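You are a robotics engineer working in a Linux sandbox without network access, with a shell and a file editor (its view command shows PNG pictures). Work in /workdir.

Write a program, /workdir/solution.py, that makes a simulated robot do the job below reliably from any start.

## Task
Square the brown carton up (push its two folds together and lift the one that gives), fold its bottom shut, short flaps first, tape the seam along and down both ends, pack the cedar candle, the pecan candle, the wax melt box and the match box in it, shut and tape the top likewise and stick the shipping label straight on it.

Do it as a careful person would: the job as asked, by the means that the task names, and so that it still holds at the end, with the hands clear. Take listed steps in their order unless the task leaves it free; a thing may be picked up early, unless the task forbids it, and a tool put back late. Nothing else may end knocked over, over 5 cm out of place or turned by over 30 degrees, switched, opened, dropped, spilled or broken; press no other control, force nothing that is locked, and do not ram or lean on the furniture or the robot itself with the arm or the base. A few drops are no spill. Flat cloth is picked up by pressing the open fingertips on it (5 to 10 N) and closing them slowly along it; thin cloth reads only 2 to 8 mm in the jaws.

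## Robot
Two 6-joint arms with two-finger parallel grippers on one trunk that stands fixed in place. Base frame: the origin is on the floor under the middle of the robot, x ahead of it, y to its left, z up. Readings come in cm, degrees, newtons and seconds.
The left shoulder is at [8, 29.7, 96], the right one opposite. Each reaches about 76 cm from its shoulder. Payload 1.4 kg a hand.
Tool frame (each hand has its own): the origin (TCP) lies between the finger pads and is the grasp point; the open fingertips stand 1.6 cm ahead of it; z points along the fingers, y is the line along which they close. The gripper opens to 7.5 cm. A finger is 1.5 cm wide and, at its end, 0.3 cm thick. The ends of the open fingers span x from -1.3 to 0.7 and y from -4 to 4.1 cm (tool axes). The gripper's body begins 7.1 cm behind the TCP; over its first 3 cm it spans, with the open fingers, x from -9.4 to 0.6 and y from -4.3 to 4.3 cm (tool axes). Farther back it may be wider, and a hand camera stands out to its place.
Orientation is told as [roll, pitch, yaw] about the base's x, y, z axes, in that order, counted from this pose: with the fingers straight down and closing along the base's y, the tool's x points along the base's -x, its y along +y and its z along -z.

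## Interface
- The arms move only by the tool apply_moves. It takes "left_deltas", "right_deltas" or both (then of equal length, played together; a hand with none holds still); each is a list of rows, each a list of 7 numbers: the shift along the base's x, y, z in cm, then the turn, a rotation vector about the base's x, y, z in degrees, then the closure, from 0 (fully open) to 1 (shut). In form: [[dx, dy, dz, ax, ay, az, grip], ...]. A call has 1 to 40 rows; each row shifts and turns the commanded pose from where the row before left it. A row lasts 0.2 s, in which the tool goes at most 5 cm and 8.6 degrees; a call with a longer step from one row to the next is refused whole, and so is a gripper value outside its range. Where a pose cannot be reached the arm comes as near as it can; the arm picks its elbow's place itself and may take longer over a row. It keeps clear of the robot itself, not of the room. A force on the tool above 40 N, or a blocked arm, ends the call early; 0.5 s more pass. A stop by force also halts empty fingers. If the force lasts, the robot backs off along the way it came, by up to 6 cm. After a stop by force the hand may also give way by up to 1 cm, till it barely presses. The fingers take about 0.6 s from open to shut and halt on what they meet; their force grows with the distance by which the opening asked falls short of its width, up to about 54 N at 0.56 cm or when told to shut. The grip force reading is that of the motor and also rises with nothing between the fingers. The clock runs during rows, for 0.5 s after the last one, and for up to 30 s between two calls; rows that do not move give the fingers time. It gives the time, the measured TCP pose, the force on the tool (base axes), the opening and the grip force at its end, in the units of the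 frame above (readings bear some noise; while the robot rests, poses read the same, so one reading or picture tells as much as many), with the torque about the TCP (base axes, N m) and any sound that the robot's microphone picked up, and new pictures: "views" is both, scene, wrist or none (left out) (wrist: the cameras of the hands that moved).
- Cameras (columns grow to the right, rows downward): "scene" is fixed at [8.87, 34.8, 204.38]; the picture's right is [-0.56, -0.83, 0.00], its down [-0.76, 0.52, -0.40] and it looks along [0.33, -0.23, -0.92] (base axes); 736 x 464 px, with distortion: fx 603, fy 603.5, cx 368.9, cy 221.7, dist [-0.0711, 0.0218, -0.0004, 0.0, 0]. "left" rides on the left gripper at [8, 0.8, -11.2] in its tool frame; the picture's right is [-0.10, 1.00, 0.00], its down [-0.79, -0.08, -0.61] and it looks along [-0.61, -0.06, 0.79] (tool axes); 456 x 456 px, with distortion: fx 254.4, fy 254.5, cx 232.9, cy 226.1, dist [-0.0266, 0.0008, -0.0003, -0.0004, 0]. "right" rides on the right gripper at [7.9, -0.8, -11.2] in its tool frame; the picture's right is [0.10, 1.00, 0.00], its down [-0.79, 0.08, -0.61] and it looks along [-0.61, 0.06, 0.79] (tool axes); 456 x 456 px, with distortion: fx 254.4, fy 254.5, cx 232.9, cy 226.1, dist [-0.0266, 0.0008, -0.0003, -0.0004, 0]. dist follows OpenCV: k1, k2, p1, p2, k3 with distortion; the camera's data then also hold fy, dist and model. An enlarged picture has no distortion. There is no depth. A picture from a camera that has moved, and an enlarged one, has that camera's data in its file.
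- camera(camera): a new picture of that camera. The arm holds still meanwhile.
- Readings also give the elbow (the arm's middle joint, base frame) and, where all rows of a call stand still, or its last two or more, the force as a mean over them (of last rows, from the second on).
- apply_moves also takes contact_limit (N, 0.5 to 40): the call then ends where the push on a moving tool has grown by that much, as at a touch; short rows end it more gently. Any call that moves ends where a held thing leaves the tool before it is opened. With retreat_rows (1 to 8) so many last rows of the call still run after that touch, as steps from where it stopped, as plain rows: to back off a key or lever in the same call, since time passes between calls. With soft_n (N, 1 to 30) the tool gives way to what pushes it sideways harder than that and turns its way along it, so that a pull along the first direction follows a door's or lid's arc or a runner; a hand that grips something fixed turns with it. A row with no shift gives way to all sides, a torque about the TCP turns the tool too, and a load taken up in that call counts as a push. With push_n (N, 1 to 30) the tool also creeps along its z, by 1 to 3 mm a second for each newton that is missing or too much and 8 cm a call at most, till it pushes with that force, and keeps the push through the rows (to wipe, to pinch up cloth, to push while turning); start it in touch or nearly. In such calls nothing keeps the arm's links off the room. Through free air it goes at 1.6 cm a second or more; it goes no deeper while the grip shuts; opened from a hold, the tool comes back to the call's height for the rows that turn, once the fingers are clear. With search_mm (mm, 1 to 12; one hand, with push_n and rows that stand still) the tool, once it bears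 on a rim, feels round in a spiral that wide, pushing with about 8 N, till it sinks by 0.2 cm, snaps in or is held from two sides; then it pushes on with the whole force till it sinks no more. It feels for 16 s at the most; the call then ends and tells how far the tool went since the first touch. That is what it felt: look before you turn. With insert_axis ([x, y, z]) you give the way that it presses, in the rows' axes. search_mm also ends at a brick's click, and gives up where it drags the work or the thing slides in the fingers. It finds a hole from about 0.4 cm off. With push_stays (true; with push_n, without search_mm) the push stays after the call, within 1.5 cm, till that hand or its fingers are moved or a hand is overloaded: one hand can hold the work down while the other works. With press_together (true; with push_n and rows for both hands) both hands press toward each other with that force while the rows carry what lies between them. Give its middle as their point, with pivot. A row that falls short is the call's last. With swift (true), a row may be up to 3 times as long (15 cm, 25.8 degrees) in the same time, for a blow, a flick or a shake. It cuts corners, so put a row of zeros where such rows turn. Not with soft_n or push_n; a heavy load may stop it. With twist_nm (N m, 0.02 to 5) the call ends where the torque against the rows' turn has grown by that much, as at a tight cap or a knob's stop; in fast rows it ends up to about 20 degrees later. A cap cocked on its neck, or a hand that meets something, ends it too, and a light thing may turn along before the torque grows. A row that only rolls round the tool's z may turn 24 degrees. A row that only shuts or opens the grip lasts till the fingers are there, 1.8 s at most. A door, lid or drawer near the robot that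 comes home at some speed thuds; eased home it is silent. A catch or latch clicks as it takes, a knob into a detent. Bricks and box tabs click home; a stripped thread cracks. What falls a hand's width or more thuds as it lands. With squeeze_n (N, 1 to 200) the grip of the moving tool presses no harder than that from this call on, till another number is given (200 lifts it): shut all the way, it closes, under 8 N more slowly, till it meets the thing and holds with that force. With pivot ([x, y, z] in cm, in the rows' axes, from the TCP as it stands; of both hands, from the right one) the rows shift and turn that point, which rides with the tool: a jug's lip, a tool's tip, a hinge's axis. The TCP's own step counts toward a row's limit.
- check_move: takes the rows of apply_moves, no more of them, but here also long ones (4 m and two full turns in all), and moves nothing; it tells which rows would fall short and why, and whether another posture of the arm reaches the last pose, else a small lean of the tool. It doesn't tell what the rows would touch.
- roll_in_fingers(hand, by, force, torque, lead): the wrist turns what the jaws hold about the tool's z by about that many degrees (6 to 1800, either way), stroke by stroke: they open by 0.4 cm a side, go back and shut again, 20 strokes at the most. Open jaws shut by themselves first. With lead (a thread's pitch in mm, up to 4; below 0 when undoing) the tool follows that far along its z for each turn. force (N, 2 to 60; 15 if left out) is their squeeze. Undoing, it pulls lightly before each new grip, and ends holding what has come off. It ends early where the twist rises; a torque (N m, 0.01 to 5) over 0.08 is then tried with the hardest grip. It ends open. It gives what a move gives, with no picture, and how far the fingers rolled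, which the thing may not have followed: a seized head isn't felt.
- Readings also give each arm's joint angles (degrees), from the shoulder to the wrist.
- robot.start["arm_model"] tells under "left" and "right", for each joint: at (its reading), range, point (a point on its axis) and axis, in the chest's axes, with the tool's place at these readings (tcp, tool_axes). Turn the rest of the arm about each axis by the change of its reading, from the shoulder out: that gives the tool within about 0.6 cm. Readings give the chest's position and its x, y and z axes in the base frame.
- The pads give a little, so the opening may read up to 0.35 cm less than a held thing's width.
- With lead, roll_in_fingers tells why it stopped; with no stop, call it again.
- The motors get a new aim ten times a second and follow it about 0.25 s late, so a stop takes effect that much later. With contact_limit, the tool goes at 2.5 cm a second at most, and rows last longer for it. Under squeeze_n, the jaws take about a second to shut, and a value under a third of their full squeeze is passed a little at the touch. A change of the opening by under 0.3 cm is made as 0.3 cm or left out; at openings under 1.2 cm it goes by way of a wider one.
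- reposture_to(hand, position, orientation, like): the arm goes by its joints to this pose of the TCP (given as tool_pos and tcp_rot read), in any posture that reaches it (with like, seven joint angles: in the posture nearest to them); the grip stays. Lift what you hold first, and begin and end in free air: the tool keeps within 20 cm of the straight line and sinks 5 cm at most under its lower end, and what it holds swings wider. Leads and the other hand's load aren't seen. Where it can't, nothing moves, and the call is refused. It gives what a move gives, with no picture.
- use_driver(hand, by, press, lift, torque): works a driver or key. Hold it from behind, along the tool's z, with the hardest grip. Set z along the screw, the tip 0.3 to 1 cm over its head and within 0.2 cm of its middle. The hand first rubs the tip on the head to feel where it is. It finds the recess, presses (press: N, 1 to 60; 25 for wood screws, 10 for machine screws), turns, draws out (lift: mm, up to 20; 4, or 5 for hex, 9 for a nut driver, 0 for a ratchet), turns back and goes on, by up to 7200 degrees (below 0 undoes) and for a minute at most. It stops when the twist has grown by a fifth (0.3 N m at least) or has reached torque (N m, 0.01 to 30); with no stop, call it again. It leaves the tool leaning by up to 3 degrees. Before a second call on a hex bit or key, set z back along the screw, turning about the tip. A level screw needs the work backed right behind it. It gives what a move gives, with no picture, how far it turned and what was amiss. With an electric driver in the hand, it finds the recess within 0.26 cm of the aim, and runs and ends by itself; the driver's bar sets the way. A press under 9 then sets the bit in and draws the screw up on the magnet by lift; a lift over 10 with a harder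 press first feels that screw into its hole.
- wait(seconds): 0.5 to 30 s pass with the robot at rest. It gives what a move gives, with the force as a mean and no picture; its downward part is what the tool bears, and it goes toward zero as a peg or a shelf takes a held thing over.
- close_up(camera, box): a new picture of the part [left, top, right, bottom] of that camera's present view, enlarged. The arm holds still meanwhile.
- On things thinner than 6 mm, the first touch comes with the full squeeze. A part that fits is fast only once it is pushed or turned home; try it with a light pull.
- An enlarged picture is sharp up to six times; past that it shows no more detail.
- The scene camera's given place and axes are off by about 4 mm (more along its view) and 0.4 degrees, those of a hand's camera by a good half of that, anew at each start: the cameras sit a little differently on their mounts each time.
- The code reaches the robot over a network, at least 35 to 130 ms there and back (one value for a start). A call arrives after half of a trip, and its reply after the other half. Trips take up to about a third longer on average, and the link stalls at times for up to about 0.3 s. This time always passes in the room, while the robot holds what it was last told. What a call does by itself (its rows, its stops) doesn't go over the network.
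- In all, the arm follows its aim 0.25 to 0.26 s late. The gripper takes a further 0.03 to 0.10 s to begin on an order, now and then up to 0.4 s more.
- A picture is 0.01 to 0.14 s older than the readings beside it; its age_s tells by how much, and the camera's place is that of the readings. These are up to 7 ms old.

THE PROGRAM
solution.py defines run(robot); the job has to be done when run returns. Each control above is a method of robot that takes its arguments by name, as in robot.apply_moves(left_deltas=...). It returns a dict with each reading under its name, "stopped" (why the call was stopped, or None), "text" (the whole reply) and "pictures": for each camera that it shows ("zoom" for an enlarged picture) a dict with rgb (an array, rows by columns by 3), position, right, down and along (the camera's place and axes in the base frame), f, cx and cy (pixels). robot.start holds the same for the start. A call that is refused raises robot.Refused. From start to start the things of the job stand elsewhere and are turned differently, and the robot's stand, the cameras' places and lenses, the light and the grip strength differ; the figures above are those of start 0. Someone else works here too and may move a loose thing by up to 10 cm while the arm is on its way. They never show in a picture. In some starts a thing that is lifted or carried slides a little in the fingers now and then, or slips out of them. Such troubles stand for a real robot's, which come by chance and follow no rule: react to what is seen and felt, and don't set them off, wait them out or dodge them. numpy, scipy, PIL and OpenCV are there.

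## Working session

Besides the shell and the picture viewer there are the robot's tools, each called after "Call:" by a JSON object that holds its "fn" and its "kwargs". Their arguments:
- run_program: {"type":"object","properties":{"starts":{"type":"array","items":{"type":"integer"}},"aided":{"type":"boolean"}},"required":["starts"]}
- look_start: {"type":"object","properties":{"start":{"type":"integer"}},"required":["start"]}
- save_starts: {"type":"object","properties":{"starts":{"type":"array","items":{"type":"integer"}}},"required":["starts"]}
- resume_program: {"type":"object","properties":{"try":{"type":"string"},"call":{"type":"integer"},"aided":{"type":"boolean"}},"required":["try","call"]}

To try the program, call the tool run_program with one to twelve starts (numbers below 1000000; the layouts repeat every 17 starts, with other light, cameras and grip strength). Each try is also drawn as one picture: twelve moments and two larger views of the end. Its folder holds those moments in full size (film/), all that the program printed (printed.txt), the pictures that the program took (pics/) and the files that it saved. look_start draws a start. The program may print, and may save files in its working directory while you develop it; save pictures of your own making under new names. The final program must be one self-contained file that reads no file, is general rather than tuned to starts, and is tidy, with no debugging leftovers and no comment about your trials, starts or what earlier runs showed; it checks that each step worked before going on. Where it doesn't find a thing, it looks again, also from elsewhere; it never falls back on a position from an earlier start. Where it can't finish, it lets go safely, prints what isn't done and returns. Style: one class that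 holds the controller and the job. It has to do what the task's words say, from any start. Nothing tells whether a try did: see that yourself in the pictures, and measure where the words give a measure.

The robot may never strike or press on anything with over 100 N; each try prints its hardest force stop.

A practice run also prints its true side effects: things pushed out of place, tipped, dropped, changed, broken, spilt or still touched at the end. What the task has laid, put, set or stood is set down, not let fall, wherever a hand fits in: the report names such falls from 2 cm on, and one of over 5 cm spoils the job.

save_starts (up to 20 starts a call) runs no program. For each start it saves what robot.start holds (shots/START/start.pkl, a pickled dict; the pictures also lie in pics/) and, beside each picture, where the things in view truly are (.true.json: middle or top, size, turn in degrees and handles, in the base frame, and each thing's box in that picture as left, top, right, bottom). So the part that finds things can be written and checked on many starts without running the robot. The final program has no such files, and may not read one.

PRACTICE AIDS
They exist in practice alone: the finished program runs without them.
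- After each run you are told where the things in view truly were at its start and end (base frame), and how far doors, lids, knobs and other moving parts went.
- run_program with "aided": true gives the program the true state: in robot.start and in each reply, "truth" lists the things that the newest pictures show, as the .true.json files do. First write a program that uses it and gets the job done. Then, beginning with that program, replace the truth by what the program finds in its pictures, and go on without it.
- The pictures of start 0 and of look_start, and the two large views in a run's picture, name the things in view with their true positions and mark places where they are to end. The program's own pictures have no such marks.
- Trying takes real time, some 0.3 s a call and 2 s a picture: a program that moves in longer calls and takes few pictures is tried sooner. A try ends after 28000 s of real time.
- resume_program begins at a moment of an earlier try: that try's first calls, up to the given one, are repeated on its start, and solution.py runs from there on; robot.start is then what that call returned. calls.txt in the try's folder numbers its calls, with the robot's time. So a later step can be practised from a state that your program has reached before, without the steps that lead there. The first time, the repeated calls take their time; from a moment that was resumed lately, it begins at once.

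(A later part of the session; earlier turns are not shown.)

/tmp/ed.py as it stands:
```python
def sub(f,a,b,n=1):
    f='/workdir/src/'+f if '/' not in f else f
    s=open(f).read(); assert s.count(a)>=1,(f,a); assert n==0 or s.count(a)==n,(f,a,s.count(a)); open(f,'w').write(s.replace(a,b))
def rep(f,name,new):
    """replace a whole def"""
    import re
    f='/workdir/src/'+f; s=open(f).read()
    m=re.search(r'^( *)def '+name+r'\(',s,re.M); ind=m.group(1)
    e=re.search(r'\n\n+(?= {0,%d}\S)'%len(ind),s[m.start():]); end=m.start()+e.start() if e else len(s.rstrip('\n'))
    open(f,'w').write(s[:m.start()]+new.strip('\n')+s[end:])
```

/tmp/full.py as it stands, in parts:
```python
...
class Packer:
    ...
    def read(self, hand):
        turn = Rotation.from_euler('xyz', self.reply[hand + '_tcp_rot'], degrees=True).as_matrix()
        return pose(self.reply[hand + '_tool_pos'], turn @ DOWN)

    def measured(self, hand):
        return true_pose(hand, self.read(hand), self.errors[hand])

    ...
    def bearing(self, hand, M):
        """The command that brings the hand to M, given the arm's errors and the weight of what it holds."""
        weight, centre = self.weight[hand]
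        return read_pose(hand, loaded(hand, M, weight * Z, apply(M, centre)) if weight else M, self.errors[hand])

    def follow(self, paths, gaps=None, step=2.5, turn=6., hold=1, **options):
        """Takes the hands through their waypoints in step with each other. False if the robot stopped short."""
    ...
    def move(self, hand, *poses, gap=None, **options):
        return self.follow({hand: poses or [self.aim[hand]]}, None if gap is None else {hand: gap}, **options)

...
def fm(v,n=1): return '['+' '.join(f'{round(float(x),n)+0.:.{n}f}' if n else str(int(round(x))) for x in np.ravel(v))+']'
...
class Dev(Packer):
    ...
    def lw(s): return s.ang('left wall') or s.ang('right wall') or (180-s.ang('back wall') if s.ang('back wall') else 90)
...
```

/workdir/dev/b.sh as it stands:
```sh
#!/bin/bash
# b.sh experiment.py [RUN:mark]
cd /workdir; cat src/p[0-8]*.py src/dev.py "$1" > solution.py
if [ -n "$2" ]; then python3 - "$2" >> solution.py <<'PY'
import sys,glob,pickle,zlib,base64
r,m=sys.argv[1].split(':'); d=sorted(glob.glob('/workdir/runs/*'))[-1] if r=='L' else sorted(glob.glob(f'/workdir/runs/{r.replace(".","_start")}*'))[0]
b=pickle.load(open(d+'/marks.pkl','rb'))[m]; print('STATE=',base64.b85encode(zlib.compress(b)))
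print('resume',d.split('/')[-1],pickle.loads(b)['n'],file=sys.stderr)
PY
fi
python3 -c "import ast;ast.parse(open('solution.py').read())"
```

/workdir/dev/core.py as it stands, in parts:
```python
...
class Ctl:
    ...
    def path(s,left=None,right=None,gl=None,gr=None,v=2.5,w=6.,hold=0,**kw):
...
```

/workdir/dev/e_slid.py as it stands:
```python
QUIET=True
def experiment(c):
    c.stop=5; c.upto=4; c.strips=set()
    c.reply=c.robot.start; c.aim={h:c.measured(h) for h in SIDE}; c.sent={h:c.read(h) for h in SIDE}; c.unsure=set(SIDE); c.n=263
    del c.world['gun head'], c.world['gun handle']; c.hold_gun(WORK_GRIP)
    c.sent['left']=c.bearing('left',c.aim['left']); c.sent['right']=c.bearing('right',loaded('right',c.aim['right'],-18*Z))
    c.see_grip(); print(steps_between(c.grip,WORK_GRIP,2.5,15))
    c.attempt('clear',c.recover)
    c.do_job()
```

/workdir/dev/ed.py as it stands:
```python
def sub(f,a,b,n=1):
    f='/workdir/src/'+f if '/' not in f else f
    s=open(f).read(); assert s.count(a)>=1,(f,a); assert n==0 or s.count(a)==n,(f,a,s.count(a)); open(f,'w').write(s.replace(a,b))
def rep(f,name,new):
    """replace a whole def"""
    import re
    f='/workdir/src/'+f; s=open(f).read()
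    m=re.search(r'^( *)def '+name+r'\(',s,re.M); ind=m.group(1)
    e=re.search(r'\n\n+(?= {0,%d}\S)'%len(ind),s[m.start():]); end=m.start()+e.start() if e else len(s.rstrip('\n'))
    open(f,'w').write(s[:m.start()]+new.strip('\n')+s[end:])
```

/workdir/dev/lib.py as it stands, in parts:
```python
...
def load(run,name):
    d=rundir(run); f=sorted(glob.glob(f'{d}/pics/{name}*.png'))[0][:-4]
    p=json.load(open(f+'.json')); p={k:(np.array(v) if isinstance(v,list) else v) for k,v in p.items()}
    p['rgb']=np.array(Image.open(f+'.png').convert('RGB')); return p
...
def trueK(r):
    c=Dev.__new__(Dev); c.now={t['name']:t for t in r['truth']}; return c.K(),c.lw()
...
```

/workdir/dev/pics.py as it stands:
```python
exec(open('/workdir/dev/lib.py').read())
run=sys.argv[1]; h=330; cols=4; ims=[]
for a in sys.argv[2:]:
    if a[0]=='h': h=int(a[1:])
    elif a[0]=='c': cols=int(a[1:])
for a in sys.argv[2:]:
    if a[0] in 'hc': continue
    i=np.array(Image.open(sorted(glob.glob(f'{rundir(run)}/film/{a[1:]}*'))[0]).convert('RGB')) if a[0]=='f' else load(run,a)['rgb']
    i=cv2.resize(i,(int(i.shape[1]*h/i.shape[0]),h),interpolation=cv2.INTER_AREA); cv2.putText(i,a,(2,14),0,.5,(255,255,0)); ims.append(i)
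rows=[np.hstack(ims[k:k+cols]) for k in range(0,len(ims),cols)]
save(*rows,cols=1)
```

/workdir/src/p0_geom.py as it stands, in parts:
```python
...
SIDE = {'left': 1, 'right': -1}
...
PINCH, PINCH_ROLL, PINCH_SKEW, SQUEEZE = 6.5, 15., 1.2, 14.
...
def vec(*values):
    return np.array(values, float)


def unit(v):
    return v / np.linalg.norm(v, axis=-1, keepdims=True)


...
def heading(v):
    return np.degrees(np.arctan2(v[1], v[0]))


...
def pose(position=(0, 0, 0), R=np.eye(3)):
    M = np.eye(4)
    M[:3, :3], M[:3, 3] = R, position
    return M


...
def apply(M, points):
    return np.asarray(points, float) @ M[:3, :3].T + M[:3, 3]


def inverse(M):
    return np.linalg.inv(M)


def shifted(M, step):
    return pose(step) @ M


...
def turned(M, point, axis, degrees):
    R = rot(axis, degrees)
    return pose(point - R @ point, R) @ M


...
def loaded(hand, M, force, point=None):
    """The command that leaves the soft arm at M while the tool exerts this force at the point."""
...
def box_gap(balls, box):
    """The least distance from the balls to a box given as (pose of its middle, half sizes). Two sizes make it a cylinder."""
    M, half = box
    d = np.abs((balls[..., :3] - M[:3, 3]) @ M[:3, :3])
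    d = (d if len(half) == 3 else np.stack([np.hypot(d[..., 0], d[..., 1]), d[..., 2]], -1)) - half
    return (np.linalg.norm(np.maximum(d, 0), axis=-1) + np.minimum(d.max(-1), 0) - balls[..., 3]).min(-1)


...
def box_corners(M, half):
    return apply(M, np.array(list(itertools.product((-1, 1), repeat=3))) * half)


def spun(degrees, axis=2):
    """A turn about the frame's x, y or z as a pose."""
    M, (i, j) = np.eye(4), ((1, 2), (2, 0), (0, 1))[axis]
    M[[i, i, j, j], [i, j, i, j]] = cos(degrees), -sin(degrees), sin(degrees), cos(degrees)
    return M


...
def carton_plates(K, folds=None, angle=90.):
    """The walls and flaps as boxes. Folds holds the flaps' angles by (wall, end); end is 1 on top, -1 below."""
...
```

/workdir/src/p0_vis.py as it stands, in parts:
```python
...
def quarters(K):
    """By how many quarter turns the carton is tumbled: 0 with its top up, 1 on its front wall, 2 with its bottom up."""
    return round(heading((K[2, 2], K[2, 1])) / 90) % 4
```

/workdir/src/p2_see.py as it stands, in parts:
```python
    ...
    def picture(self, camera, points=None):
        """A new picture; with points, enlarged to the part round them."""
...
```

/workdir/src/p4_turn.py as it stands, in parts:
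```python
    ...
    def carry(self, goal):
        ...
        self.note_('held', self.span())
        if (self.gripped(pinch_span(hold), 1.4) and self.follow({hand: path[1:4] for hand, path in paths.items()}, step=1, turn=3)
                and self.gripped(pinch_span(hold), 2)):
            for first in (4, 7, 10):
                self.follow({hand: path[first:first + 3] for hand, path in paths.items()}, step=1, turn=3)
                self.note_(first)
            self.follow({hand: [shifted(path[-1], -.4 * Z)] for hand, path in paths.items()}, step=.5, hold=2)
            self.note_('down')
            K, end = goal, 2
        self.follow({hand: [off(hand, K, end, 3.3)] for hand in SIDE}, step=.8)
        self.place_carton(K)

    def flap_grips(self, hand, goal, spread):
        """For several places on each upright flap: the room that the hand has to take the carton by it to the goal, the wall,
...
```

View /workdir/dev/o.png

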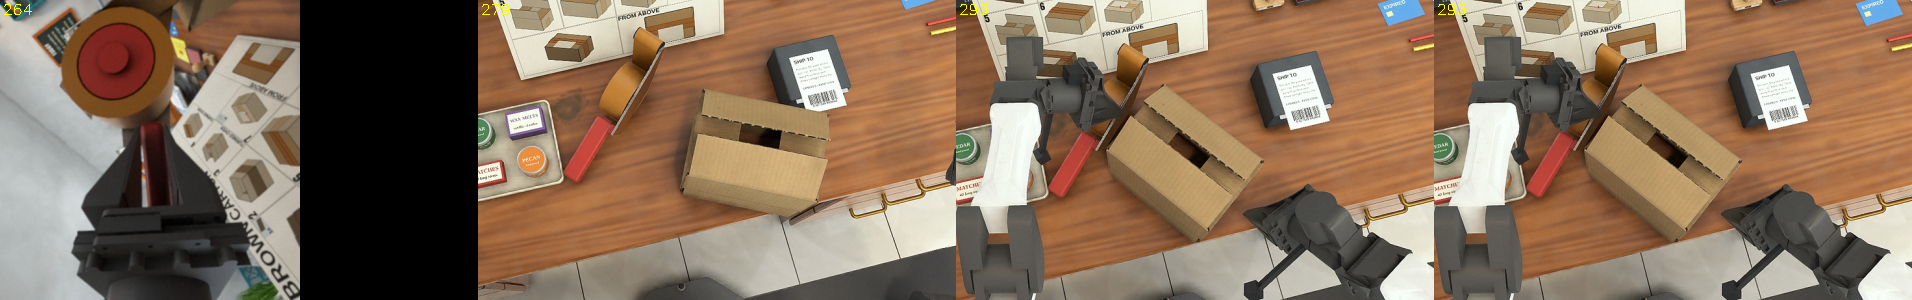

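```bash
cd /workdir && sed -i "s/c.hold_gun(WORK_GRIP)/c.hold_gun(WORK_GRIP); c.closure={'left':1.,'right':.6}/" dev/e_slid.py && dev/b.sh dev/e_slid.py 092.187:s5; grep -ah "Could not" runs/0[789]*/log.txt runs/0[789]*/printed.txt 2>/dev/null | sed 's/.*Could not/Could not/' | sort | uniq -c | sort -rn | head -30; grep -al "slipped" runs/*/log.txt runs/*/printed.txt | cut -d/ -f2 | sort -u | tr '\n' ' '
```

```text
     22 Could not fold the bottom shut: no room to hold the carton.
     13 Could not square the carton up: the carton does not open.
     12 Could not fold the bottom shut: no room to draw the carton square.
      8 Could not tape the top: the tape does not lie on the seam.
      7 Could not lay the label on: the label is not to be seen.
      7 Could not fold the top shut: the left flap does not stay folded.
      6 Could not tape the bottom: the tape does not lie on the seam.
      6 Could not pack the match box: the match box does not go into the carton.
      5 Could not pack the wax melt box: the carton does not come to stand in its place.
      4 Could not tape the bottom: the tape gun slipped out of the fingers.
      3 Could not tape the top: the carton has moved out of the gun's reach.
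      3 Could not tape the top: no room to hold the flaps down.
      3 Could not tape the bottom: the tape gun is not to be seen.
      3 Could not square the carton up: no room to reach the folds.
      3 Could not lay the label on: the label is not in the hand.
      3 Could not fold the bottom shut: the right hand cannot reach its next place.
      3 Could not fold the bottom shut: the carton is lost from sight.
      3 Could not fold the bottom shut: the carton does not come to stand in its place.
      2 Could not tape the bottom: the left hand cannot reach its next place.
      2 Could not pack the wax melt box: the wax melt box slipped out of the fingers.
      2 Could not pack the pecan candle: the left hand cannot reach its next place.
      2 Could not pack the cedar candle: the cedar candle slipped out of the fingers.
      2 Could not find the other things: the label is not to be seen.
      1 Could not tape the top: the left hand is held up on its way.
      1 Could not tape the bottom: no room to hold the flaps down.
      1 Could not square the carton up: the carton does not stay square.
      1 Could not put the tape gun back: the left hand cannot reach its next place.
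      1 Could not press the label on: the left hand cannot reach its next place.
      1 Could not pack the wax melt box: the carton is lost from sight.
      1 Could not pack the pecan candle: the pecan candle slipped out of the fingers.
080_start105 080_start108 080_start112 083_start105 085_start146 085_start152 086_start173 086_start176 091_start187 resume 092_start187 276
```

Call:
{"fn": "resume_program", "kwargs": {"try": "093_start187", "call": 263, "aided": true}}

```text
start 187: the program ran to its end; ended at 772 s after 105 calls; force stops 0; side effects: none; picture: runs/097_start187/film.png
truly, at the start (base frame, cm): brown carton middle [46.5, 7.2, 76.2], turned -90.0 degrees; cedar candle middle [57.5, 34.5, 78.3], turned -90.0 degrees; brown carton inside top [42.0, 7.2, 83.6], turned -90.0 degrees; pecan candle middle [49.7, 25.5, 78.3], turned -90.0 degrees; wax melt box middle [57.7, 25.5, 77.8], turned -90.0 degrees; match box middle [49.5, 34.6, 77.5], turned -90.0 degrees; shipping label middle [50.9, -29.5, 83.5], turned -90.0 degrees; brown carton back bottom flap middle [37.7, -7.3, 77.1], turned to 0.0 degrees (shut 90.0, open 0.0); brown carton front bottom flap middle [37.7, 7.2, 76.2], turned to 0.0 degrees (shut 90.0, open 0.0); brown carton back wall middle [46.5, -7.3, 77.1], turned to 178.0 degrees (shut 90.0, open 0.0); brown carton left bottom flap middle [38.1, 10.5, 76.8], turned to 0.0 degrees (shut 90.0, open 0.0); teal t-shirt middle [44.1, 68.9, 79.1], its own corners (two of the hem, then the upper outer ends) [[40.9, 67.8, 76.9], [43.5, 67.1, 76.1], [49.9, 60.3, 76.1], [41.4, 78.9, 76.2]], the middle of its top edge [48.5, 70.6, 76.2], 21% lying open; brown carton left wall middle [46.5, 10.5, 76.8],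 turned to 2.0 degrees (shut 90.0, open 0.0); brown carton back top flap middle [55.3, -7.3, 77.1], turned to 0.0 degrees (shut 90.0, open 0.0); red tape gun middle [50.0, 48.5, 78.9], turned 0.0 degrees; brown carton front top flap middle [55.3, 7.2, 76.2], turned to 0.0 degrees (shut 90.0, open 0.0)
truly, at the end (base frame, cm): brown carton middle [37.1, 2.4, 88.4], turned -140.0 degrees; cedar candle middle [57.5, 34.5, 78.3], turned -90.0 degrees; brown carton inside top [41.9, -3.3, 92.9], turned -140.0 degrees; pecan candle middle [49.7, 25.5, 78.3], turned -90.0 degrees; wax melt box middle [57.7, 25.5, 77.8], turned -90.0 degrees; match box middle [49.5, 34.6, 77.5], turned -90.0 degrees; shipping label middle [50.9, -29.5, 83.5], turned -90.0 degrees; red tape gun middle [34.3, 53.2, 78.9], turned -38.0 degrees; brown carton right bottom flap middle [36.6, -7.9, 93.1], turned to 90.0 degrees (shut 90.0, open 0.0); brown carton right wall middle [33.7, -10.2, 88.4], turned to 89.3 degrees (shut 90.0, open 0.0); brown carton front bottom flap middle [39.5, -0.4, 93.4], turned to 90.3 degrees (shut 90.0, open 0.0); brown carton back bottom flap middle [44.2, -6.2, 93.4], turned to 90.3 degrees (shut 90.0, open 0.0); brown carton right top flap middle [33.7, -10.2, 80.0], turned to -0.0 degrees (shut 90.0, open 0.0); teal t-shirt middle [44.1, 68.9, 79.1], its own corners (two of the hem, then the upper outer ends) [[40.9, 67.8, 76.9], [43.5, 67.1, 76.1], [49.9, 60.3, 76.1], [41.4, 78.9, 76.2]], the middle of its top edge [48.5, 70.6, 76.2], 21% lying open; brown carton back wall middle [46.6, -9.1, 88.4], turned to 90.7 degrees (shut 90.0, open 0.0); brown carton left bottom flap middle [47.2, 1.2, 93.1], turned to 90.0 degrees (shut 90.0, open 0.0)
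truly, parts that move: brown carton back bottom flap turns from 90 (shut) to 0 (open) degrees: 0 at the start, 0 to 90.6 on the way, 90.3 at the end; brown carton front bottom flap turns from 90 (shut) to 0 (open) degrees: 0 at the start, 0 to 90.6 on the way, 90.3 at the end; brown carton back wall turns from 90 (shut) to 0 (open) degrees: 178 at the start, 90.2 to 178 on the way, 90.7 at the end; brown carton left bottom flap turns from 90 (shut) to 0 (open) degrees: 0 at the start, 0 to 93.6 on the way, 90 at the end; brown carton left wall turns from 90 (shut) to 0 (open) degrees: 2 at the start, 2 to 89.7 on the way, 89.3 at the end; brown carton back top flap turns from 90 (shut) to 0 (open) degrees: 0 at the start, 0 to 1 on the way, 0.6 at the end; brown carton front top flap turns from 90 (shut) to 0 (open) degrees: 0 at the start, 0 to 2.6 on the way, 2.3 at the end; brown carton right bottom flap turns from 90 (shut) to 0 (open) degrees: 93.7 at the start, 87.6 to 93.7 on the way, 90 at the end
s5=368/772 real 372
```

```bash
cd /workdir && cat dev/probe2.py; cut -c1-400 runs/095_start196/log.txt | head -30; sed -n 196,212p runs/091_start196/calls.txt | tr '\n' ';'; ls runs/095_start196/pics | grep png | tr '\n' ' '; sed -n '/^def tip_pose/,/^def nudge/p;/^def carton_holds/,/^def project/p' src/p0_geom.py; grep -n "def gripped" -B4 -A6 src/p3_open.py
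```

```text
import numpy as np
from scipy.spatial.transform import Rotation as Ro
ORDER='SEQ'
def run(robot):
    o=open('log.txt','w'); n=np.array([np.cos(np.radians(33)),np.sin(np.radians(33)),0]); Z=np.array([0,0,1.]); st={'r':robot.start}
    def R(): return Ro.from_euler('xyz',st['r']['left_tcp_rot'],degrees=True).as_matrix()@np.diag([-1.,1,-1])
    def mv(d=np.zeros(3),w=np.zeros(3),g=1,k=4):
        st['r']=robot.apply_moves(left_deltas=[[*(np.array(d)/k),*(np.array(w)/k),g]]*k+[[0]*6+[g]],pivot=(R()@(.5,0,1.6)).tolist())
    def say(tag):
        t={t['name']:t for t in robot.camera(camera='scene')['truth']}; t.update({t['name']:t for t in robot.camera(camera='left')['truth']})
        print(tag,t.get('brown carton left wall',{}).get('centre'),np.round(st['r']['left_tool_pos']+R()@(.5,0,1.6),1),file=o,flush=True)
    def test(tag): mv(2.5*Z); say(tag); mv(-2.5*Z)
    say('start'); mv(-2.6*Z); say('down'); test('plain')
    lean=np.cross(R()[:,2],-n); lean/=np.linalg.norm(lean); z=R()[:,2]
    for a in ORDER.split():
        if a=='open': mv(.5*n,g=.8); mv(-.5*n)
        elif a[0]=='s': mv(-float(a[1:])*Z)
        else: w=float(a[1:])*(z if a[0]=='r' else lean); mv(w=w); test(a+' turned'); mv(w=-w)
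        test(a)
start [51.8, 6.0, 90.7] [52.2  6.5 89.3]
down [52.1, 6.1, 88.9] [52.5  6.5 87.5]
plain [51.7, 6.3, 89.3] [52.   6.6 88. ]
open [51.9, 6.5, 89.5] [52.2  6.8 88.2]
l-12 turned [51.9, 6.6, 89.4] [52.2  6.8 88.1]
l-12 [52.0, 6.3, 89.0] [52.3  6.7 87.8]
r15 turned [52.1, 6.2, 88.4] [52.3  6.9 88. ]
r15 [52.0, 6.3, 88.4] [52.4  6.7 87.8]
l12 turned [52.0, 6.3, 88.4] [53.6  6.6 91.7]
l12 [52.0, 6.3, 88.4] [53.2  6.7 90.2]
r-15 turned [52.0, 6.3, 88.4] [53.2  6.5 90.2]
r-15 [52.0, 6.3, 88.4] [53.2  6.7 90.4]
s1.5 [52.0, 6.3, 88.4] [53.1  6.7 88.7]
s2 [52.0, 6.3, 88.4] [53.2  6.7 86.7]
196 420.9 s apply_moves;197 423.5 s apply_moves;198 425.6 s apply_moves;199 427.4 s apply_moves;200 428.8 s apply_moves;201 430.0 s apply_moves;202 431.3 s apply_moves;203 434.1 s apply_moves;204 434.2 s close_up;205 440.2 s apply_moves;206 442.7 s apply_moves;207 444.0 s apply_moves;208 447.0 s apply_moves;209 447.2 s close_up;210 447.8 s close_up;211 449.7 s apply_moves;212 453.9 s apply_moves;249_scene.png 250_left.png 252_scene.png 253_left.png 255_scene.png 256_left.png 261_scene.png 262_left.png 266_scene.png 267_left.png 271_scene.png 272_left.png 276_scene.png 277_left.png 281_scene.png 282_left.png 286_scene.png 287_left.png 291_scene.png 292_left.png 296_scene.png 297_left.png 301_scene.png 302_left.png 306_scene.png 307_left.png 311_scene.png 312_left.png def tip_pose(point, R, aside=0.):
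    """The tool pose that has the end of the fingers, or a place so far aside of it along y, at this point."""
    return pose(point - R @ (FINGERTIP + aside * Y), R)


def leaning(yaw=0., outward=0., leftward=0.):
    """The tool's axes with the fingers swung from straight down, all then turned by the yaw."""
    return rot(Z, yaw) @ rot(X, leftward) @ rot(Y, -outward) @ DOWN


def nudge(p, point):
def carton_holds(start, end):
    """Poses in the carton's frame on whose x axis two fingertips may hold it, the best one first.

    To turn it by its own weight: low down, on the side that is to rise. To shift it lying: above its middle. To slide it
    standing: by its short walls, or else by its long ones. The axis is a little askew, against the walls' urge to fold flat.
    """
    if quarters(start) != quarters(end):
        return [pose((0, 4, 3) * (end[2, :3] - low * start[2, :3])) @ spun(-PINCH_SKEW) for low in (.7, .4)]
    if quarters(start) % 2:
        return [pose(high * start[2, :3]) @ spun(-PINCH_SKEW) for high in (3, 5.5)]
    return [pose(2 * Z), pose(2 * Z) @ spun(90 * np.sign(start[1, 1]))]


def pinch_span(hold):
    return (LENGTH if hold[0, 0] > .5 else WIDTH) + 2 * CARD


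def project(picture, points):
180-        self.place_carton(K, angle=angle)
181-        if match < POOR_FIT:
182-            raise RuntimeError('the carton is lost from sight')
183-
184:    def gripped(self, span, slack):
185-        """Whether the two hands' fingertips are so far apart."""
186-        return abs(self.span() - span) < slack
187-
188-    def bend_over(self, farthest):
189-        """Presses on top of the lying carton and takes it over to the farthest angle."""
190-        angle, flat = self.angle, lying_frame(self.carton, self.angle)
```

```bash
cd /workdir && cat > dev/stuck.py <<'EOF'
exec(open('/workdir/dev/lib.py').read())
import re
def job(d):
    out=[]
    if not os.path.exists(d+'/replies.pkl') or not os.path.exists(d+'/log.txt'): return out
    txt=open(d+'/log.txt',errors='replace').read()
    L={r['n']:r for r in pickle.load(open(d+'/replies.pkl','rb'))}
    for m in re.finditer(r'<hold: (\[[^\]]*\]-?\d+)[^>]*> <pinch: \[([^\]]*)\] >[^<]*<skew[^>]*>[^#]*(?:#\d+ (?:NOTE|STOP)[^#]*)*#(\d+) saw',txt):
        n=int(m.group(3)); r=None
        for k in (n-2,n-1,n):
            if k in L and 'pic' in L[k] and L[k].get('truth'): r=L[k]; break
        if r is None: continue
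        K,a=trueK(r)
        if K is None: continue
        P=carton_plates(K,r['st']['folds'],a)
        g=[min(box_gap(np.array([[*apply(r['st']['M'][h],vec(.5,0,1.6)),0]]),b) for b in P.values()) for h in SIDE]
        out.append((os.path.basename(d),n,m.group(1),m.group(2),quarters(K),len(r['st']['folds']),*np.round(g,1)))
    return out
from multiprocessing import Pool
R=sum(Pool(4).map(job,sorted(sum((glob.glob('/workdir/runs/'+a+'*') for a in sys.argv[1:]),[]))),[])
g=np.array([r[-2:] for r in R]); print(len(R),np.quantile(g,(.02,.1,.5,.9),axis=0).T)
for r in R:
    if min(r[-2:])<1.3: print(*r)
EOF
python3 dev/stuck.py 07 08 092
```

```text
191 [[0.66 2.9  3.7  4.8 ]
 [1.66 2.7  3.4  4.2 ]]
084_start121 199 [0.0 -2.8 -3.0]0 32 60 60 40 15 15 1 0 7.6 0.8
084_start127 179 [0.0 -2.8 -3.0]0 40 0 0 40 15 15 3 0 0.1 8.6
084_start127 204 [0.0 -2.8 -3.0]0 40 0 0 40 15 15 3 0 -0.0 9.1
084_start127 847 [0.0 -2.8 -3.0]0 40 0 30 40 -15 -15 3 0 -0.1 8.4
084_start129 94 [0.0 -2.8 -3.0]0 40 15 15 32 75 75 1 0 -0.1 6.6
084_start140 94 [0.0 -2.8 -3.0]0 40 15 15 32 30 30 3 0 4.9 0.8
086_start177 304 [0.0 -2.8 3.0]-1 32 45 45 32 15 15 0 4 0.8 6.2
```

```bash
cd /workdir && cat > dev/e_stuck.py <<'EOF'
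QUIET=True
def experiment(c):
    c.reply=c.robot.start; c.closure={'left':1.,'right':1.}; c.n=206
    M={h:c.measured(h) for h in SIDE}; P={h:apply(M[h],vec(.5,0,1.6)) for h in SIDE}; n=unit(P['left']-P['right'])
    c.aim={h:loaded(h,M[h],-SIDE[h]*PINCH*n) for h in SIDE}; c.sent={h:c.bearing(h,c.aim[h]) for h in SIDE}
    def say(tag):
        c.picture('scene',box_corners(pose(P['left']),(12,12,6))); K=c.K(); Pl=carton_plates(K,{},c.lw())
        g=[min(box_gap(np.array([[*apply(c.measured(h),vec(.5,0,1.6)),0]]),b) for b in Pl.values()) for h in SIDE]
        c.brief.append(f'{tag}{fm(g)}K{fm(K[:3,3])}')
    at=lambda h,out,roll: shifted(turned(M[h],P[h],M[h][:3,2],SIDE[h]*roll),SIDE[h]*out*n)
    say('start')
    for roll in ROLLS:
        c.follow({h:[at(h,-.3,0),at(h,-.3+roll/60,roll)] for h in SIDE},step=.8,turn=4); c.follow({h:[at(h,3,roll)] for h in SIDE},step=.8); say(f'r{roll}')
        c.follow({h:[at(h,3,0),at(h,-.3,0)] for h in SIDE},step=.8)
ROLLS=(0,15,30)
EOF
dev/b.sh dev/e_stuck.py 092.196:s4; sed -n 200,209p runs/095_start196/calls.txt | tr '\n' ';'; cut -c1-700 runs/094_start196/log.txt | head -5
```

```text
200 428.8 s apply_moves;201 430.0 s apply_moves;202 431.3 s apply_moves;203 434.1 s apply_moves;204 434.2 s close_up;205 440.2 s apply_moves;206 442.7 s apply_moves;207 444.0 s apply_moves;208 444.1 s camera;209 444.3 s camera;{'stopped': None, 't': 444.0, 'left_tool_pos': [52.36, 7.93, 90.12], 'left_tcp_rot': [-62.4, -62.4, -22.7], 'left_wrist_force': [-4.3, -0.9, 0.0], 'left_wrist_torque': [-0.02, 0.02, 0.0], 'left_finger_gap': 0.0, 'left_finger_force': 0.6, 'left_joint angles': [7.9, 45.5, 0.0, 84.5, 11.4, 16.0, -25.5], 'right_tool_pos': [27.19, -37.78, 100.97], 'right_tcp_rot': [-0.2, -21.6, -21.1], 'right_wrist_force': [-0.8, 1.0, -1.5], 'right_wrist_torque':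 [0.04, -0.01, -0.01], 'right_finger_gap': 0.0, 'right_finger_force': 0.0, 'right_joint angles': [-19.9, -20.1, 0.0, 114.4, 64.1, 90.6, 1.1], "left joints allow a turn about the tool's z of": [90.0, -150.0]}resume 092_start196 187
```

Call:
{"fn": "resume_program", "kwargs": {"try": "095_start196", "call": 202, "aided": true}}

```text
start 196: the program ran to its end; ended at 451 s after 13 calls; force stops 0; side effects: order carton right is still touched; order carton left is still touched; picture: runs/098_start196/film.png
truly, at the start (base frame, cm): brown carton middle [36.5, 6.6, 76.2], turned -102.0 degrees; cedar candle middle [45.5, 34.4, 78.3], turned -91.0 degrees; brown carton inside top [32.1, 7.5, 83.6], turned -102.0 degrees; pecan candle middle [37.5, 25.6, 78.3], turned -91.0 degrees; wax melt box middle [45.5, 25.4, 77.8], turned -91.0 degrees; match box middle [37.5, 34.7, 77.5], turned -91.0 degrees; shipping label middle [39.3, -30.5, 83.5], turned -116.0 degrees; brown carton back bottom flap middle [25.0, -5.8, 77.1], turned to 0.0 degrees (shut 90.0, open 0.0); brown carton back wall middle [33.6, -7.6, 77.1], turned to 178.0 degrees (shut 90.0, open 0.0); brown carton front bottom flap middle [27.9, 8.4, 76.2], turned to 0.0 degrees (shut 90.0, open 0.0); brown carton left bottom flap middle [29.0, 11.5, 76.8], turned to 0.0 degrees (shut 90.0, open 0.0); brown carton left wall middle [37.2, 9.8, 76.8], turned to 2.0 degrees (shut 90.0, open 0.0); brown carton back top flap middle [42.2, -9.3, 77.1], turned to 0.0 degrees (shut 90.0, open 0.0); brown carton front top flap middle [45.1, 4.9, 76.2], turned to 0.0 degrees (shut 90.0, open 0.0); brown carton left top flap middle [45.4, 8.1, 76.8], turned to 0.0 degrees (shut 90.0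, open 0.0); order tray middle [41.4, 30.0, 76.6], turned -91.0 degrees
truly, at the end (base frame, cm): brown carton middle [35.1, 2.0, 88.4], turned -144.0 degrees; cedar candle middle [45.5, 34.4, 78.3], turned -91.0 degrees; brown carton inside top [39.5, -4.0, 92.8], turned -144.0 degrees; pecan candle middle [37.5, 25.6, 78.3], turned -91.0 degrees; wax melt box middle [45.5, 25.4, 77.8], turned -91.0 degrees; match box middle [37.5, 34.7, 77.5], turned -91.0 degrees; shipping label middle [39.3, -30.5, 83.5], turned -116.0 degrees; brown carton left wall middle [48.0, 2.2, 88.4], turned to 88.8 degrees (shut 90.0, open 0.0); brown carton right wall middle [30.8, -10.4, 88.4], turned to 88.8 degrees (shut 90.0, open 0.0); brown carton right top flap middle [30.7, -10.4, 80.0], turned to -0.2 degrees (shut 90.0, open 0.0); brown carton left top flap middle [47.9, 2.2, 80.0], turned to 1.5 degrees (shut 90.0, open 0.0); brown carton left bottom flap middle [45.1, 0.1, 93.7], turned to 79.5 degrees (shut 90.0, open 0.0); brown carton right bottom flap middle [33.8, -8.3, 93.6], turned to 80.8 degrees (shut 90.0, open 0.0); brown carton back wall middle [43.7, -10.2, 88.4], turned to 91.2 degrees (shut 90.0, open 0.0); brown carton back top flap middle [43.4, -9.8, 79.6], turned to 7.2 degrees (shut 90.0, open 0.0); brown carton front top flap middle [35.2, 1.9, 79.6], turned to 1.3 degrees (shut 90.0, open 0.0)
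truly, parts that move: brown carton back bottom flap turns from 90 (shut) to 0 (open) degrees: 0 at the start, -1.3 to 0 on the way, -0.8 at the end; brown carton back wall turns from 90 (shut) to 0 (open) degrees: 178 at the start, 45 to 178 on the way, 91.2 at the end; brown carton front bottom flap turns from 90 (shut) to 0 (open) degrees: 0 at the start, 0 to 23.1 on the way, 9.6 at the end; brown carton left bottom flap turns from 90 (shut) to 0 (open) degrees: 0 at the start, -0.5 to 153.5 on the way, 79.5 at the end; brown carton left wall turns from 90 (shut) to 0 (open) degrees: 2 at the start, 2 to 135 on the way, 88.8 at the end; brown carton back top flap turns from 90 (shut) to 0 (open) degrees: 0 at the start, -0.8 to 19 on the way, 7.2 at the end; brown carton front top flap turns from 90 (shut) to 0 (open) degrees: 0 at the start, -5.2 to 3.7 on the way, 1.3 at the end; brown carton left top flap turns from 90 (shut) to 0 (open) degrees: 0 at the start, 0 to 3.2 on the way, 1.5 at the end
start[0.0 0.1]K[39.8 -3.9 88.4] r0[2.5 2.9]K[39.7 -4.0 88.4] r15[2.7 2.7]K[39.4 -4.1 88.4] r30[2.6 2.6]K[39.4 -4.0 88.4] real 19
```

```bash
cd /workdir && ls runs/091_start196/pics | grep png | awk -F_ '$1>225 && $1<260' | tr '\n' ' '; python3 dev/pics.py 091.196 $(ls runs/091_start196/pics | grep png | awk -F_ '$1>228 && $1<252 {print $1}' | head -3) h400 c3
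```

```text
226_zoom.png 231_zoom.png 242_zoom.png 248_zoom.png 249_zoom.png 252_zoom.png 253_zoom.png 254_zoom.png 255_zoom.png 256_zoom.png 257_zoom.png 258_zoom.png 259_zoom.png 
```

View /workdir/dev/o.png

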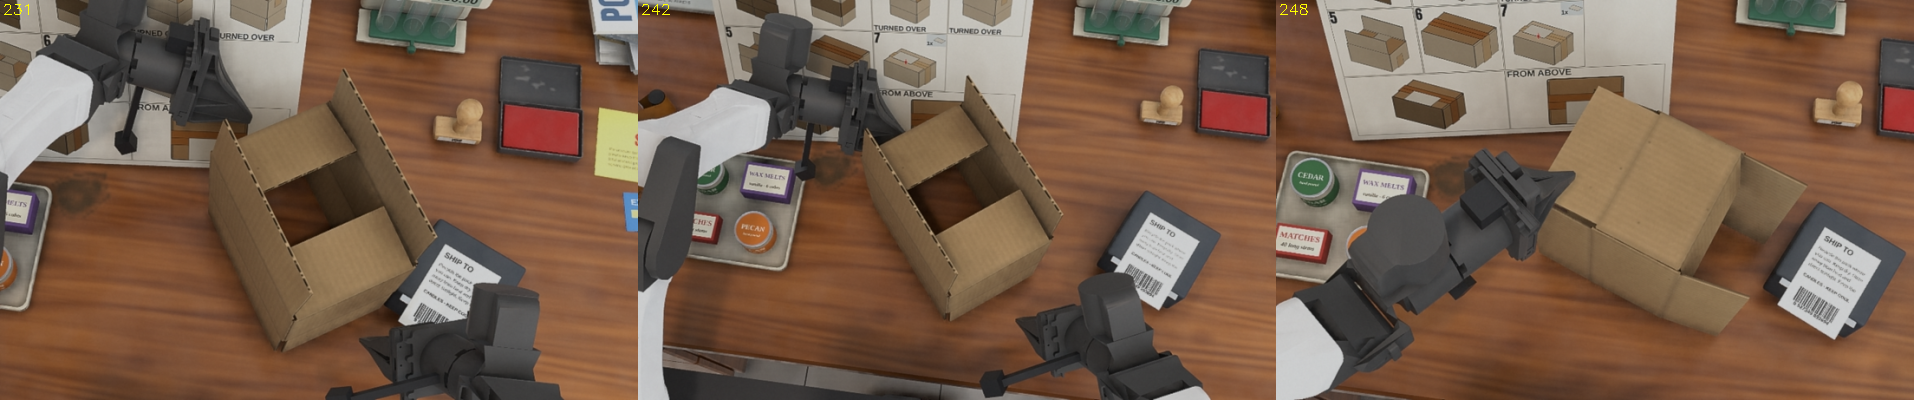

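```bash
cd /workdir && cat > dev/e_stuck.py <<'EOF'
QUIET=True
def experiment(c):
    c.reply=c.robot.start; c.closure={'left':1.,'right':1.}; c.n=203
    M={h:c.measured(h) for h in SIDE}; P={h:apply(M[h],vec(.5,0,1.6)) for h in SIDE}; n=unit((P['left']-P['right'])*(1,1,0))
    c.aim=dict(M); c.sent={h:c.bearing(h,c.aim[h]) for h in SIDE}
    def say(tag):
        c.picture('scene',box_corners(pose(P['left']),(12,12,6))); K=c.K(); Pl=carton_plates(K,{},c.lw())
        g=[apply(inverse(K)@c.measured(h),vec(.5,0,1.6)) for h in SIDE]
        c.brief.append(f'{tag}{fm(g)}K{fm(K[:3,3])}{heading(K[:,0]):.0f}')
    h='left'; at=lambda out,roll=0,up=0: shifted(turned(M[h],P[h],M[h][:3,2],SIDE[h]*roll),SIDE[h]*out*n+up*Z)
    say('start'); c.picture('left')
    c.move(h,at(-4),step=.8); say('in')
    c.move(h,at(-1),step=.8); say('out')
    for roll in (15,30):
        c.move(h,at(-4),at(-4,roll),step=.8,turn=4); c.move(h,at(-1,roll),step=.8); say(f'r{roll}'); c.picture('left')
        c.move(h,at(-1))
EOF
dev/b.sh dev/e_stuck.py 092.196:s4
```

```text
resume 092_start196 187
```

Call:
{"fn": "resume_program", "kwargs": {"try": "095_start196", "call": 203, "aided": true}}

```text
start 196: the program ran to its end; ended at 451 s after 16 calls; force stops 0; side effects: none; picture: runs/099_start196/film.png
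truly, at the start (base frame, cm): brown carton middle [36.5, 6.6, 76.2], turned -102.0 degrees; cedar candle middle [45.5, 34.4, 78.3], turned -91.0 degrees; brown carton inside top [32.1, 7.5, 83.6], turned -102.0 degrees; pecan candle middle [37.5, 25.6, 78.3], turned -91.0 degrees; wax melt box middle [45.5, 25.4, 77.8], turned -91.0 degrees; match box middle [37.5, 34.7, 77.5], turned -91.0 degrees; shipping label middle [39.3, -30.5, 83.5], turned -116.0 degrees; brown carton back bottom flap middle [25.0, -5.8, 77.1], turned to 0.0 degrees (shut 90.0, open 0.0); brown carton back wall middle [33.6, -7.6, 77.1], turned to 178.0 degrees (shut 90.0, open 0.0); brown carton front bottom flap middle [27.9, 8.4, 76.2], turned to 0.0 degrees (shut 90.0, open 0.0); brown carton left bottom flap middle [29.0, 11.5, 76.8], turned to 0.0 degrees (shut 90.0, open 0.0); brown carton left wall middle [37.2, 9.8, 76.8], turned to 2.0 degrees (shut 90.0, open 0.0); brown carton back top flap middle [42.2, -9.3, 77.1], turned to 0.0 degrees (shut 90.0, open 0.0); brown carton front top flap middle [45.1, 4.9, 76.2], turned to 0.0 degrees (shut 90.0, open 0.0); brown carton left top flap middle [45.4, 8.1, 76.8], turned to 0.0 degrees (shut 90.0, open 0.0); order tray middle [41.4, 30.0, 76.6], turned -91.0 degrees
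truly, at the end (base frame, cm): brown carton middle [34.2, 3.2, 88.4], turned -150.0 degrees; cedar candle middle [45.5, 34.4, 78.3], turned -91.0 degrees; brown carton inside top [37.9, -3.2, 92.8], turned -150.0 degrees; pecan candle middle [37.5, 25.6, 78.3], turned -91.0 degrees; wax melt box middle [45.5, 25.4, 77.8], turned -91.0 degrees; match box middle [37.5, 34.7, 77.5], turned -91.0 degrees; shipping label middle [39.3, -30.5, 83.5], turned -116.0 degrees; brown carton left wall middle [47.1, 2.1, 88.4], turned to 88.8 degrees (shut 90.0, open 0.0); brown carton right wall middle [28.6, -8.6, 88.4], turned to 88.8 degrees (shut 90.0, open 0.0); brown carton left top flap middle [47.0, 2.1, 80.0], turned to 1.3 degrees (shut 90.0, open 0.0); brown carton right top flap middle [28.5, -8.6, 80.0], turned to -0.2 degrees (shut 90.0, open 0.0); brown carton left bottom flap middle [43.9, 0.3, 93.7], turned to 79.5 degrees (shut 90.0, open 0.0); brown carton right bottom flap middle [31.7, -6.9, 93.7], turned to 80.6 degrees (shut 90.0, open 0.0); brown carton back wall middle [41.4, -9.8, 88.4], turned to 91.2 degrees (shut 90.0, open 0.0); leaflet middle [64.1, 11.4, 89.3], turned -85.0 degrees; brown carton back top flap middle [41.2, -9.3, 79.6], turned to 7.2 degrees (shut 90.0, open 0.0)
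truly, parts that move: brown carton back bottom flap turns from 90 (shut) to 0 (open) degrees: 0 at the start, 0 to 0 on the way, 0 at the end; brown carton back wall turns from 90 (shut) to 0 (open) degrees: 178 at the start, 91.2 to 178 on the way, 91.2 at the end; brown carton front bottom flap turns from 90 (shut) to 0 (open) degrees: 0 at the start, 0 to 9.5 on the way, 9.5 at the end; brown carton left bottom flap turns from 90 (shut) to 0 (open) degrees: 0 at the start, 0 to 79.5 on the way, 79.5 at the end; brown carton left wall turns from 90 (shut) to 0 (open) degrees: 2 at the start, 2 to 88.9 on the way, 88.8 at the end; brown carton back top flap turns from 90 (shut) to 0 (open) degrees: 0 at the start, 0 to 7.2 on the way, 7.2 at the end; brown carton front top flap turns from 90 (shut) to 0 (open) degrees: 0 at the start, -0.6 to 1.4 on the way, -0.6 at the end; brown carton left top flap turns from 90 (shut) to 0 (open) degrees: 0 at the start, 0 to 1.5 on the way, 1.3 at the end
start[11.0 -0.1 1.4 -16.5 -0.7 1.8]K[41.3 -2.6 88.4]38 in[10.8 0.0 1.4 -13.7 1.6 1.9]K[38.5 -3.5 88.5]33 out[11.1 -0.1 1.5 -15.6 1.6 1.8]K[40.1 -2.4 88.4]33 r15[13.4 -0.3 1.3 -13.3 2.9 1.8]K[38.0 -3.2 88.4]30 r30[13.6 -0.3 1.3 -13.1 2.9 1.8]K[37.8 -3.3 88.4]30 real 19
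```

```bash
cd /workdir && grep -n "PINCH_ROLL\|^FINGERTIP\|FINGERTIP =" src/p0*.py | cut -c1-170; cat > /tmp/e.py <<'EOF'
exec(open('/workdir/dev/ed.py').read())
sub('p4_turn.py','''            K, end = goal, 2
''','''            K, end = goal, 2
        # A roll works loose a fingertip that has dug into the card.
        self.follow({hand: [shifted(self.measured(hand) @ spun(side * (PINCH_ROLL + 5)), .5 * side * (K @ hold)[:3, 0])]
                     for hand, side in SIDE.items()}, step=.8, turn=4)
''')
EOF
python3 /tmp/e.py; ls runs/091_start189/pics | grep png | tail -24 | tr '\n' ' '; cat runs/091_start189/printed.txt; sed -n '/^def label_grip/,$p' src/p0_geom.py; grep -aoh "<held: [^>]*>" runs/08[56]*/log.txt | tr '\n' ' '
```

```text
src/p0_geom.py:26:FINGERTIP = np.array([0, 0, 1.6])
src/p0_geom.py:49:PINCH, PINCH_ROLL, PINCH_SKEW, SQUEEZE = 6.5, 15., 1.2, 14.
827_right.png 831_left.png 861_zoom.png 862_zoom.png 864_right.png 867_left.png 875_left.png 881_left.png 891_zoom.png 902_zoom.png 903_zoom.png 906_zoom.png 909_zoom.png 912_right.png 914_right.png 921_zoom.png 924_zoom.png 927_right.png 929_right.png 932_zoom.png 935_zoom.png 949_zoom.png 950_zoom.png 953_zoom.png Could not tape the bottom: no room to hold the flaps down.
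Could not lay the label on: the label is not in the hand.
Could not lay the label on: the label has been moved.
Could not lay the label on: the label is not to be seen.
Could not lay the label on: the label is not in the hand.
Not done: lay the label on, press the label on
def label_grip(roll, turn, slid=(0, 0, 0)):
    """The tool's pose in the frame of the label's pinched end. Slid: how far it has shifted along and across, and turned."""
    return pose((*slid[:2], 0)) @ spun(turn + slid[2]) @ tip_pose(np.zeros(3), axes(X, roll * Y))


def label_end(label, dip, raised=0.):
    """The frame of the pinched end of the label, which dips by so many degrees and is raised about the far end by so many."""
    chord = LABEL_LENGTH - LABEL_BITE - np.interp(raised, [20, 45], [0, .2])
    return label @ pose(LABEL_LENGTH / 2 * X + chord * vec(-cos(raised), 0, sin(raised))) @ spun(dip, 1)


def hanging_label(droop):
    """Points along the sides of the label in the frame of its pinched end, from which it bends down by so many degrees."""
    slopes = droop * (1 - np.linspace(.95, .05, 10) ** 3)
    line = np.cumsum(np.c_[cos(slopes), 0 * slopes, -sin(slopes)], 0) * (LABEL_LENGTH - LABEL_BITE) / 10
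    return np.concatenate([np.vstack([-LABEL_BITE * X, line]) + side * LABEL_WIDTH / 2 * Y for side in (-1, 1)])
<held: [] -0.2 0.2 0.6> <held: [] 0.0 -0.2 1.5> <held: [] -0.1 0.2 0.8> <held: [] 0.1 0.3 0.6> <held: [] -0.1 -0.1 1.2> <held: [] 0.4 -0.1 0.4> <held: [] > <held: [] -0.1 -0.1 -0.5> <held: [] 0.2 0.1 0.8> <held: [] 0.0 0.1 2.1> <held: [] 0.3 0.1 0.5> <held: [] -0.1 0.3 0.2> <held: [85] 0.3 0.4 0.3> <held: [85] 0.0 -0.1 2.7> <held: [85] 0.3 0.2 0.1> <held: [88] -0.2 0.2 1.4> <held: [85] 0.0 0.5 0.3> <held: [87] 0.3 0.2 1.2> <held: [95] 0.1 -0.2 1.0> <held: [87] 0.1 0.2 0.5> <held: [91] -0.3 0.0 0.5> <held: [95] 0.0 0.0 0.4> 
```

```bash
cd /workdir && python3 dev/pics.py 091.189 891 903 912 914 950 h260 c5
```

```text
(no output)
```

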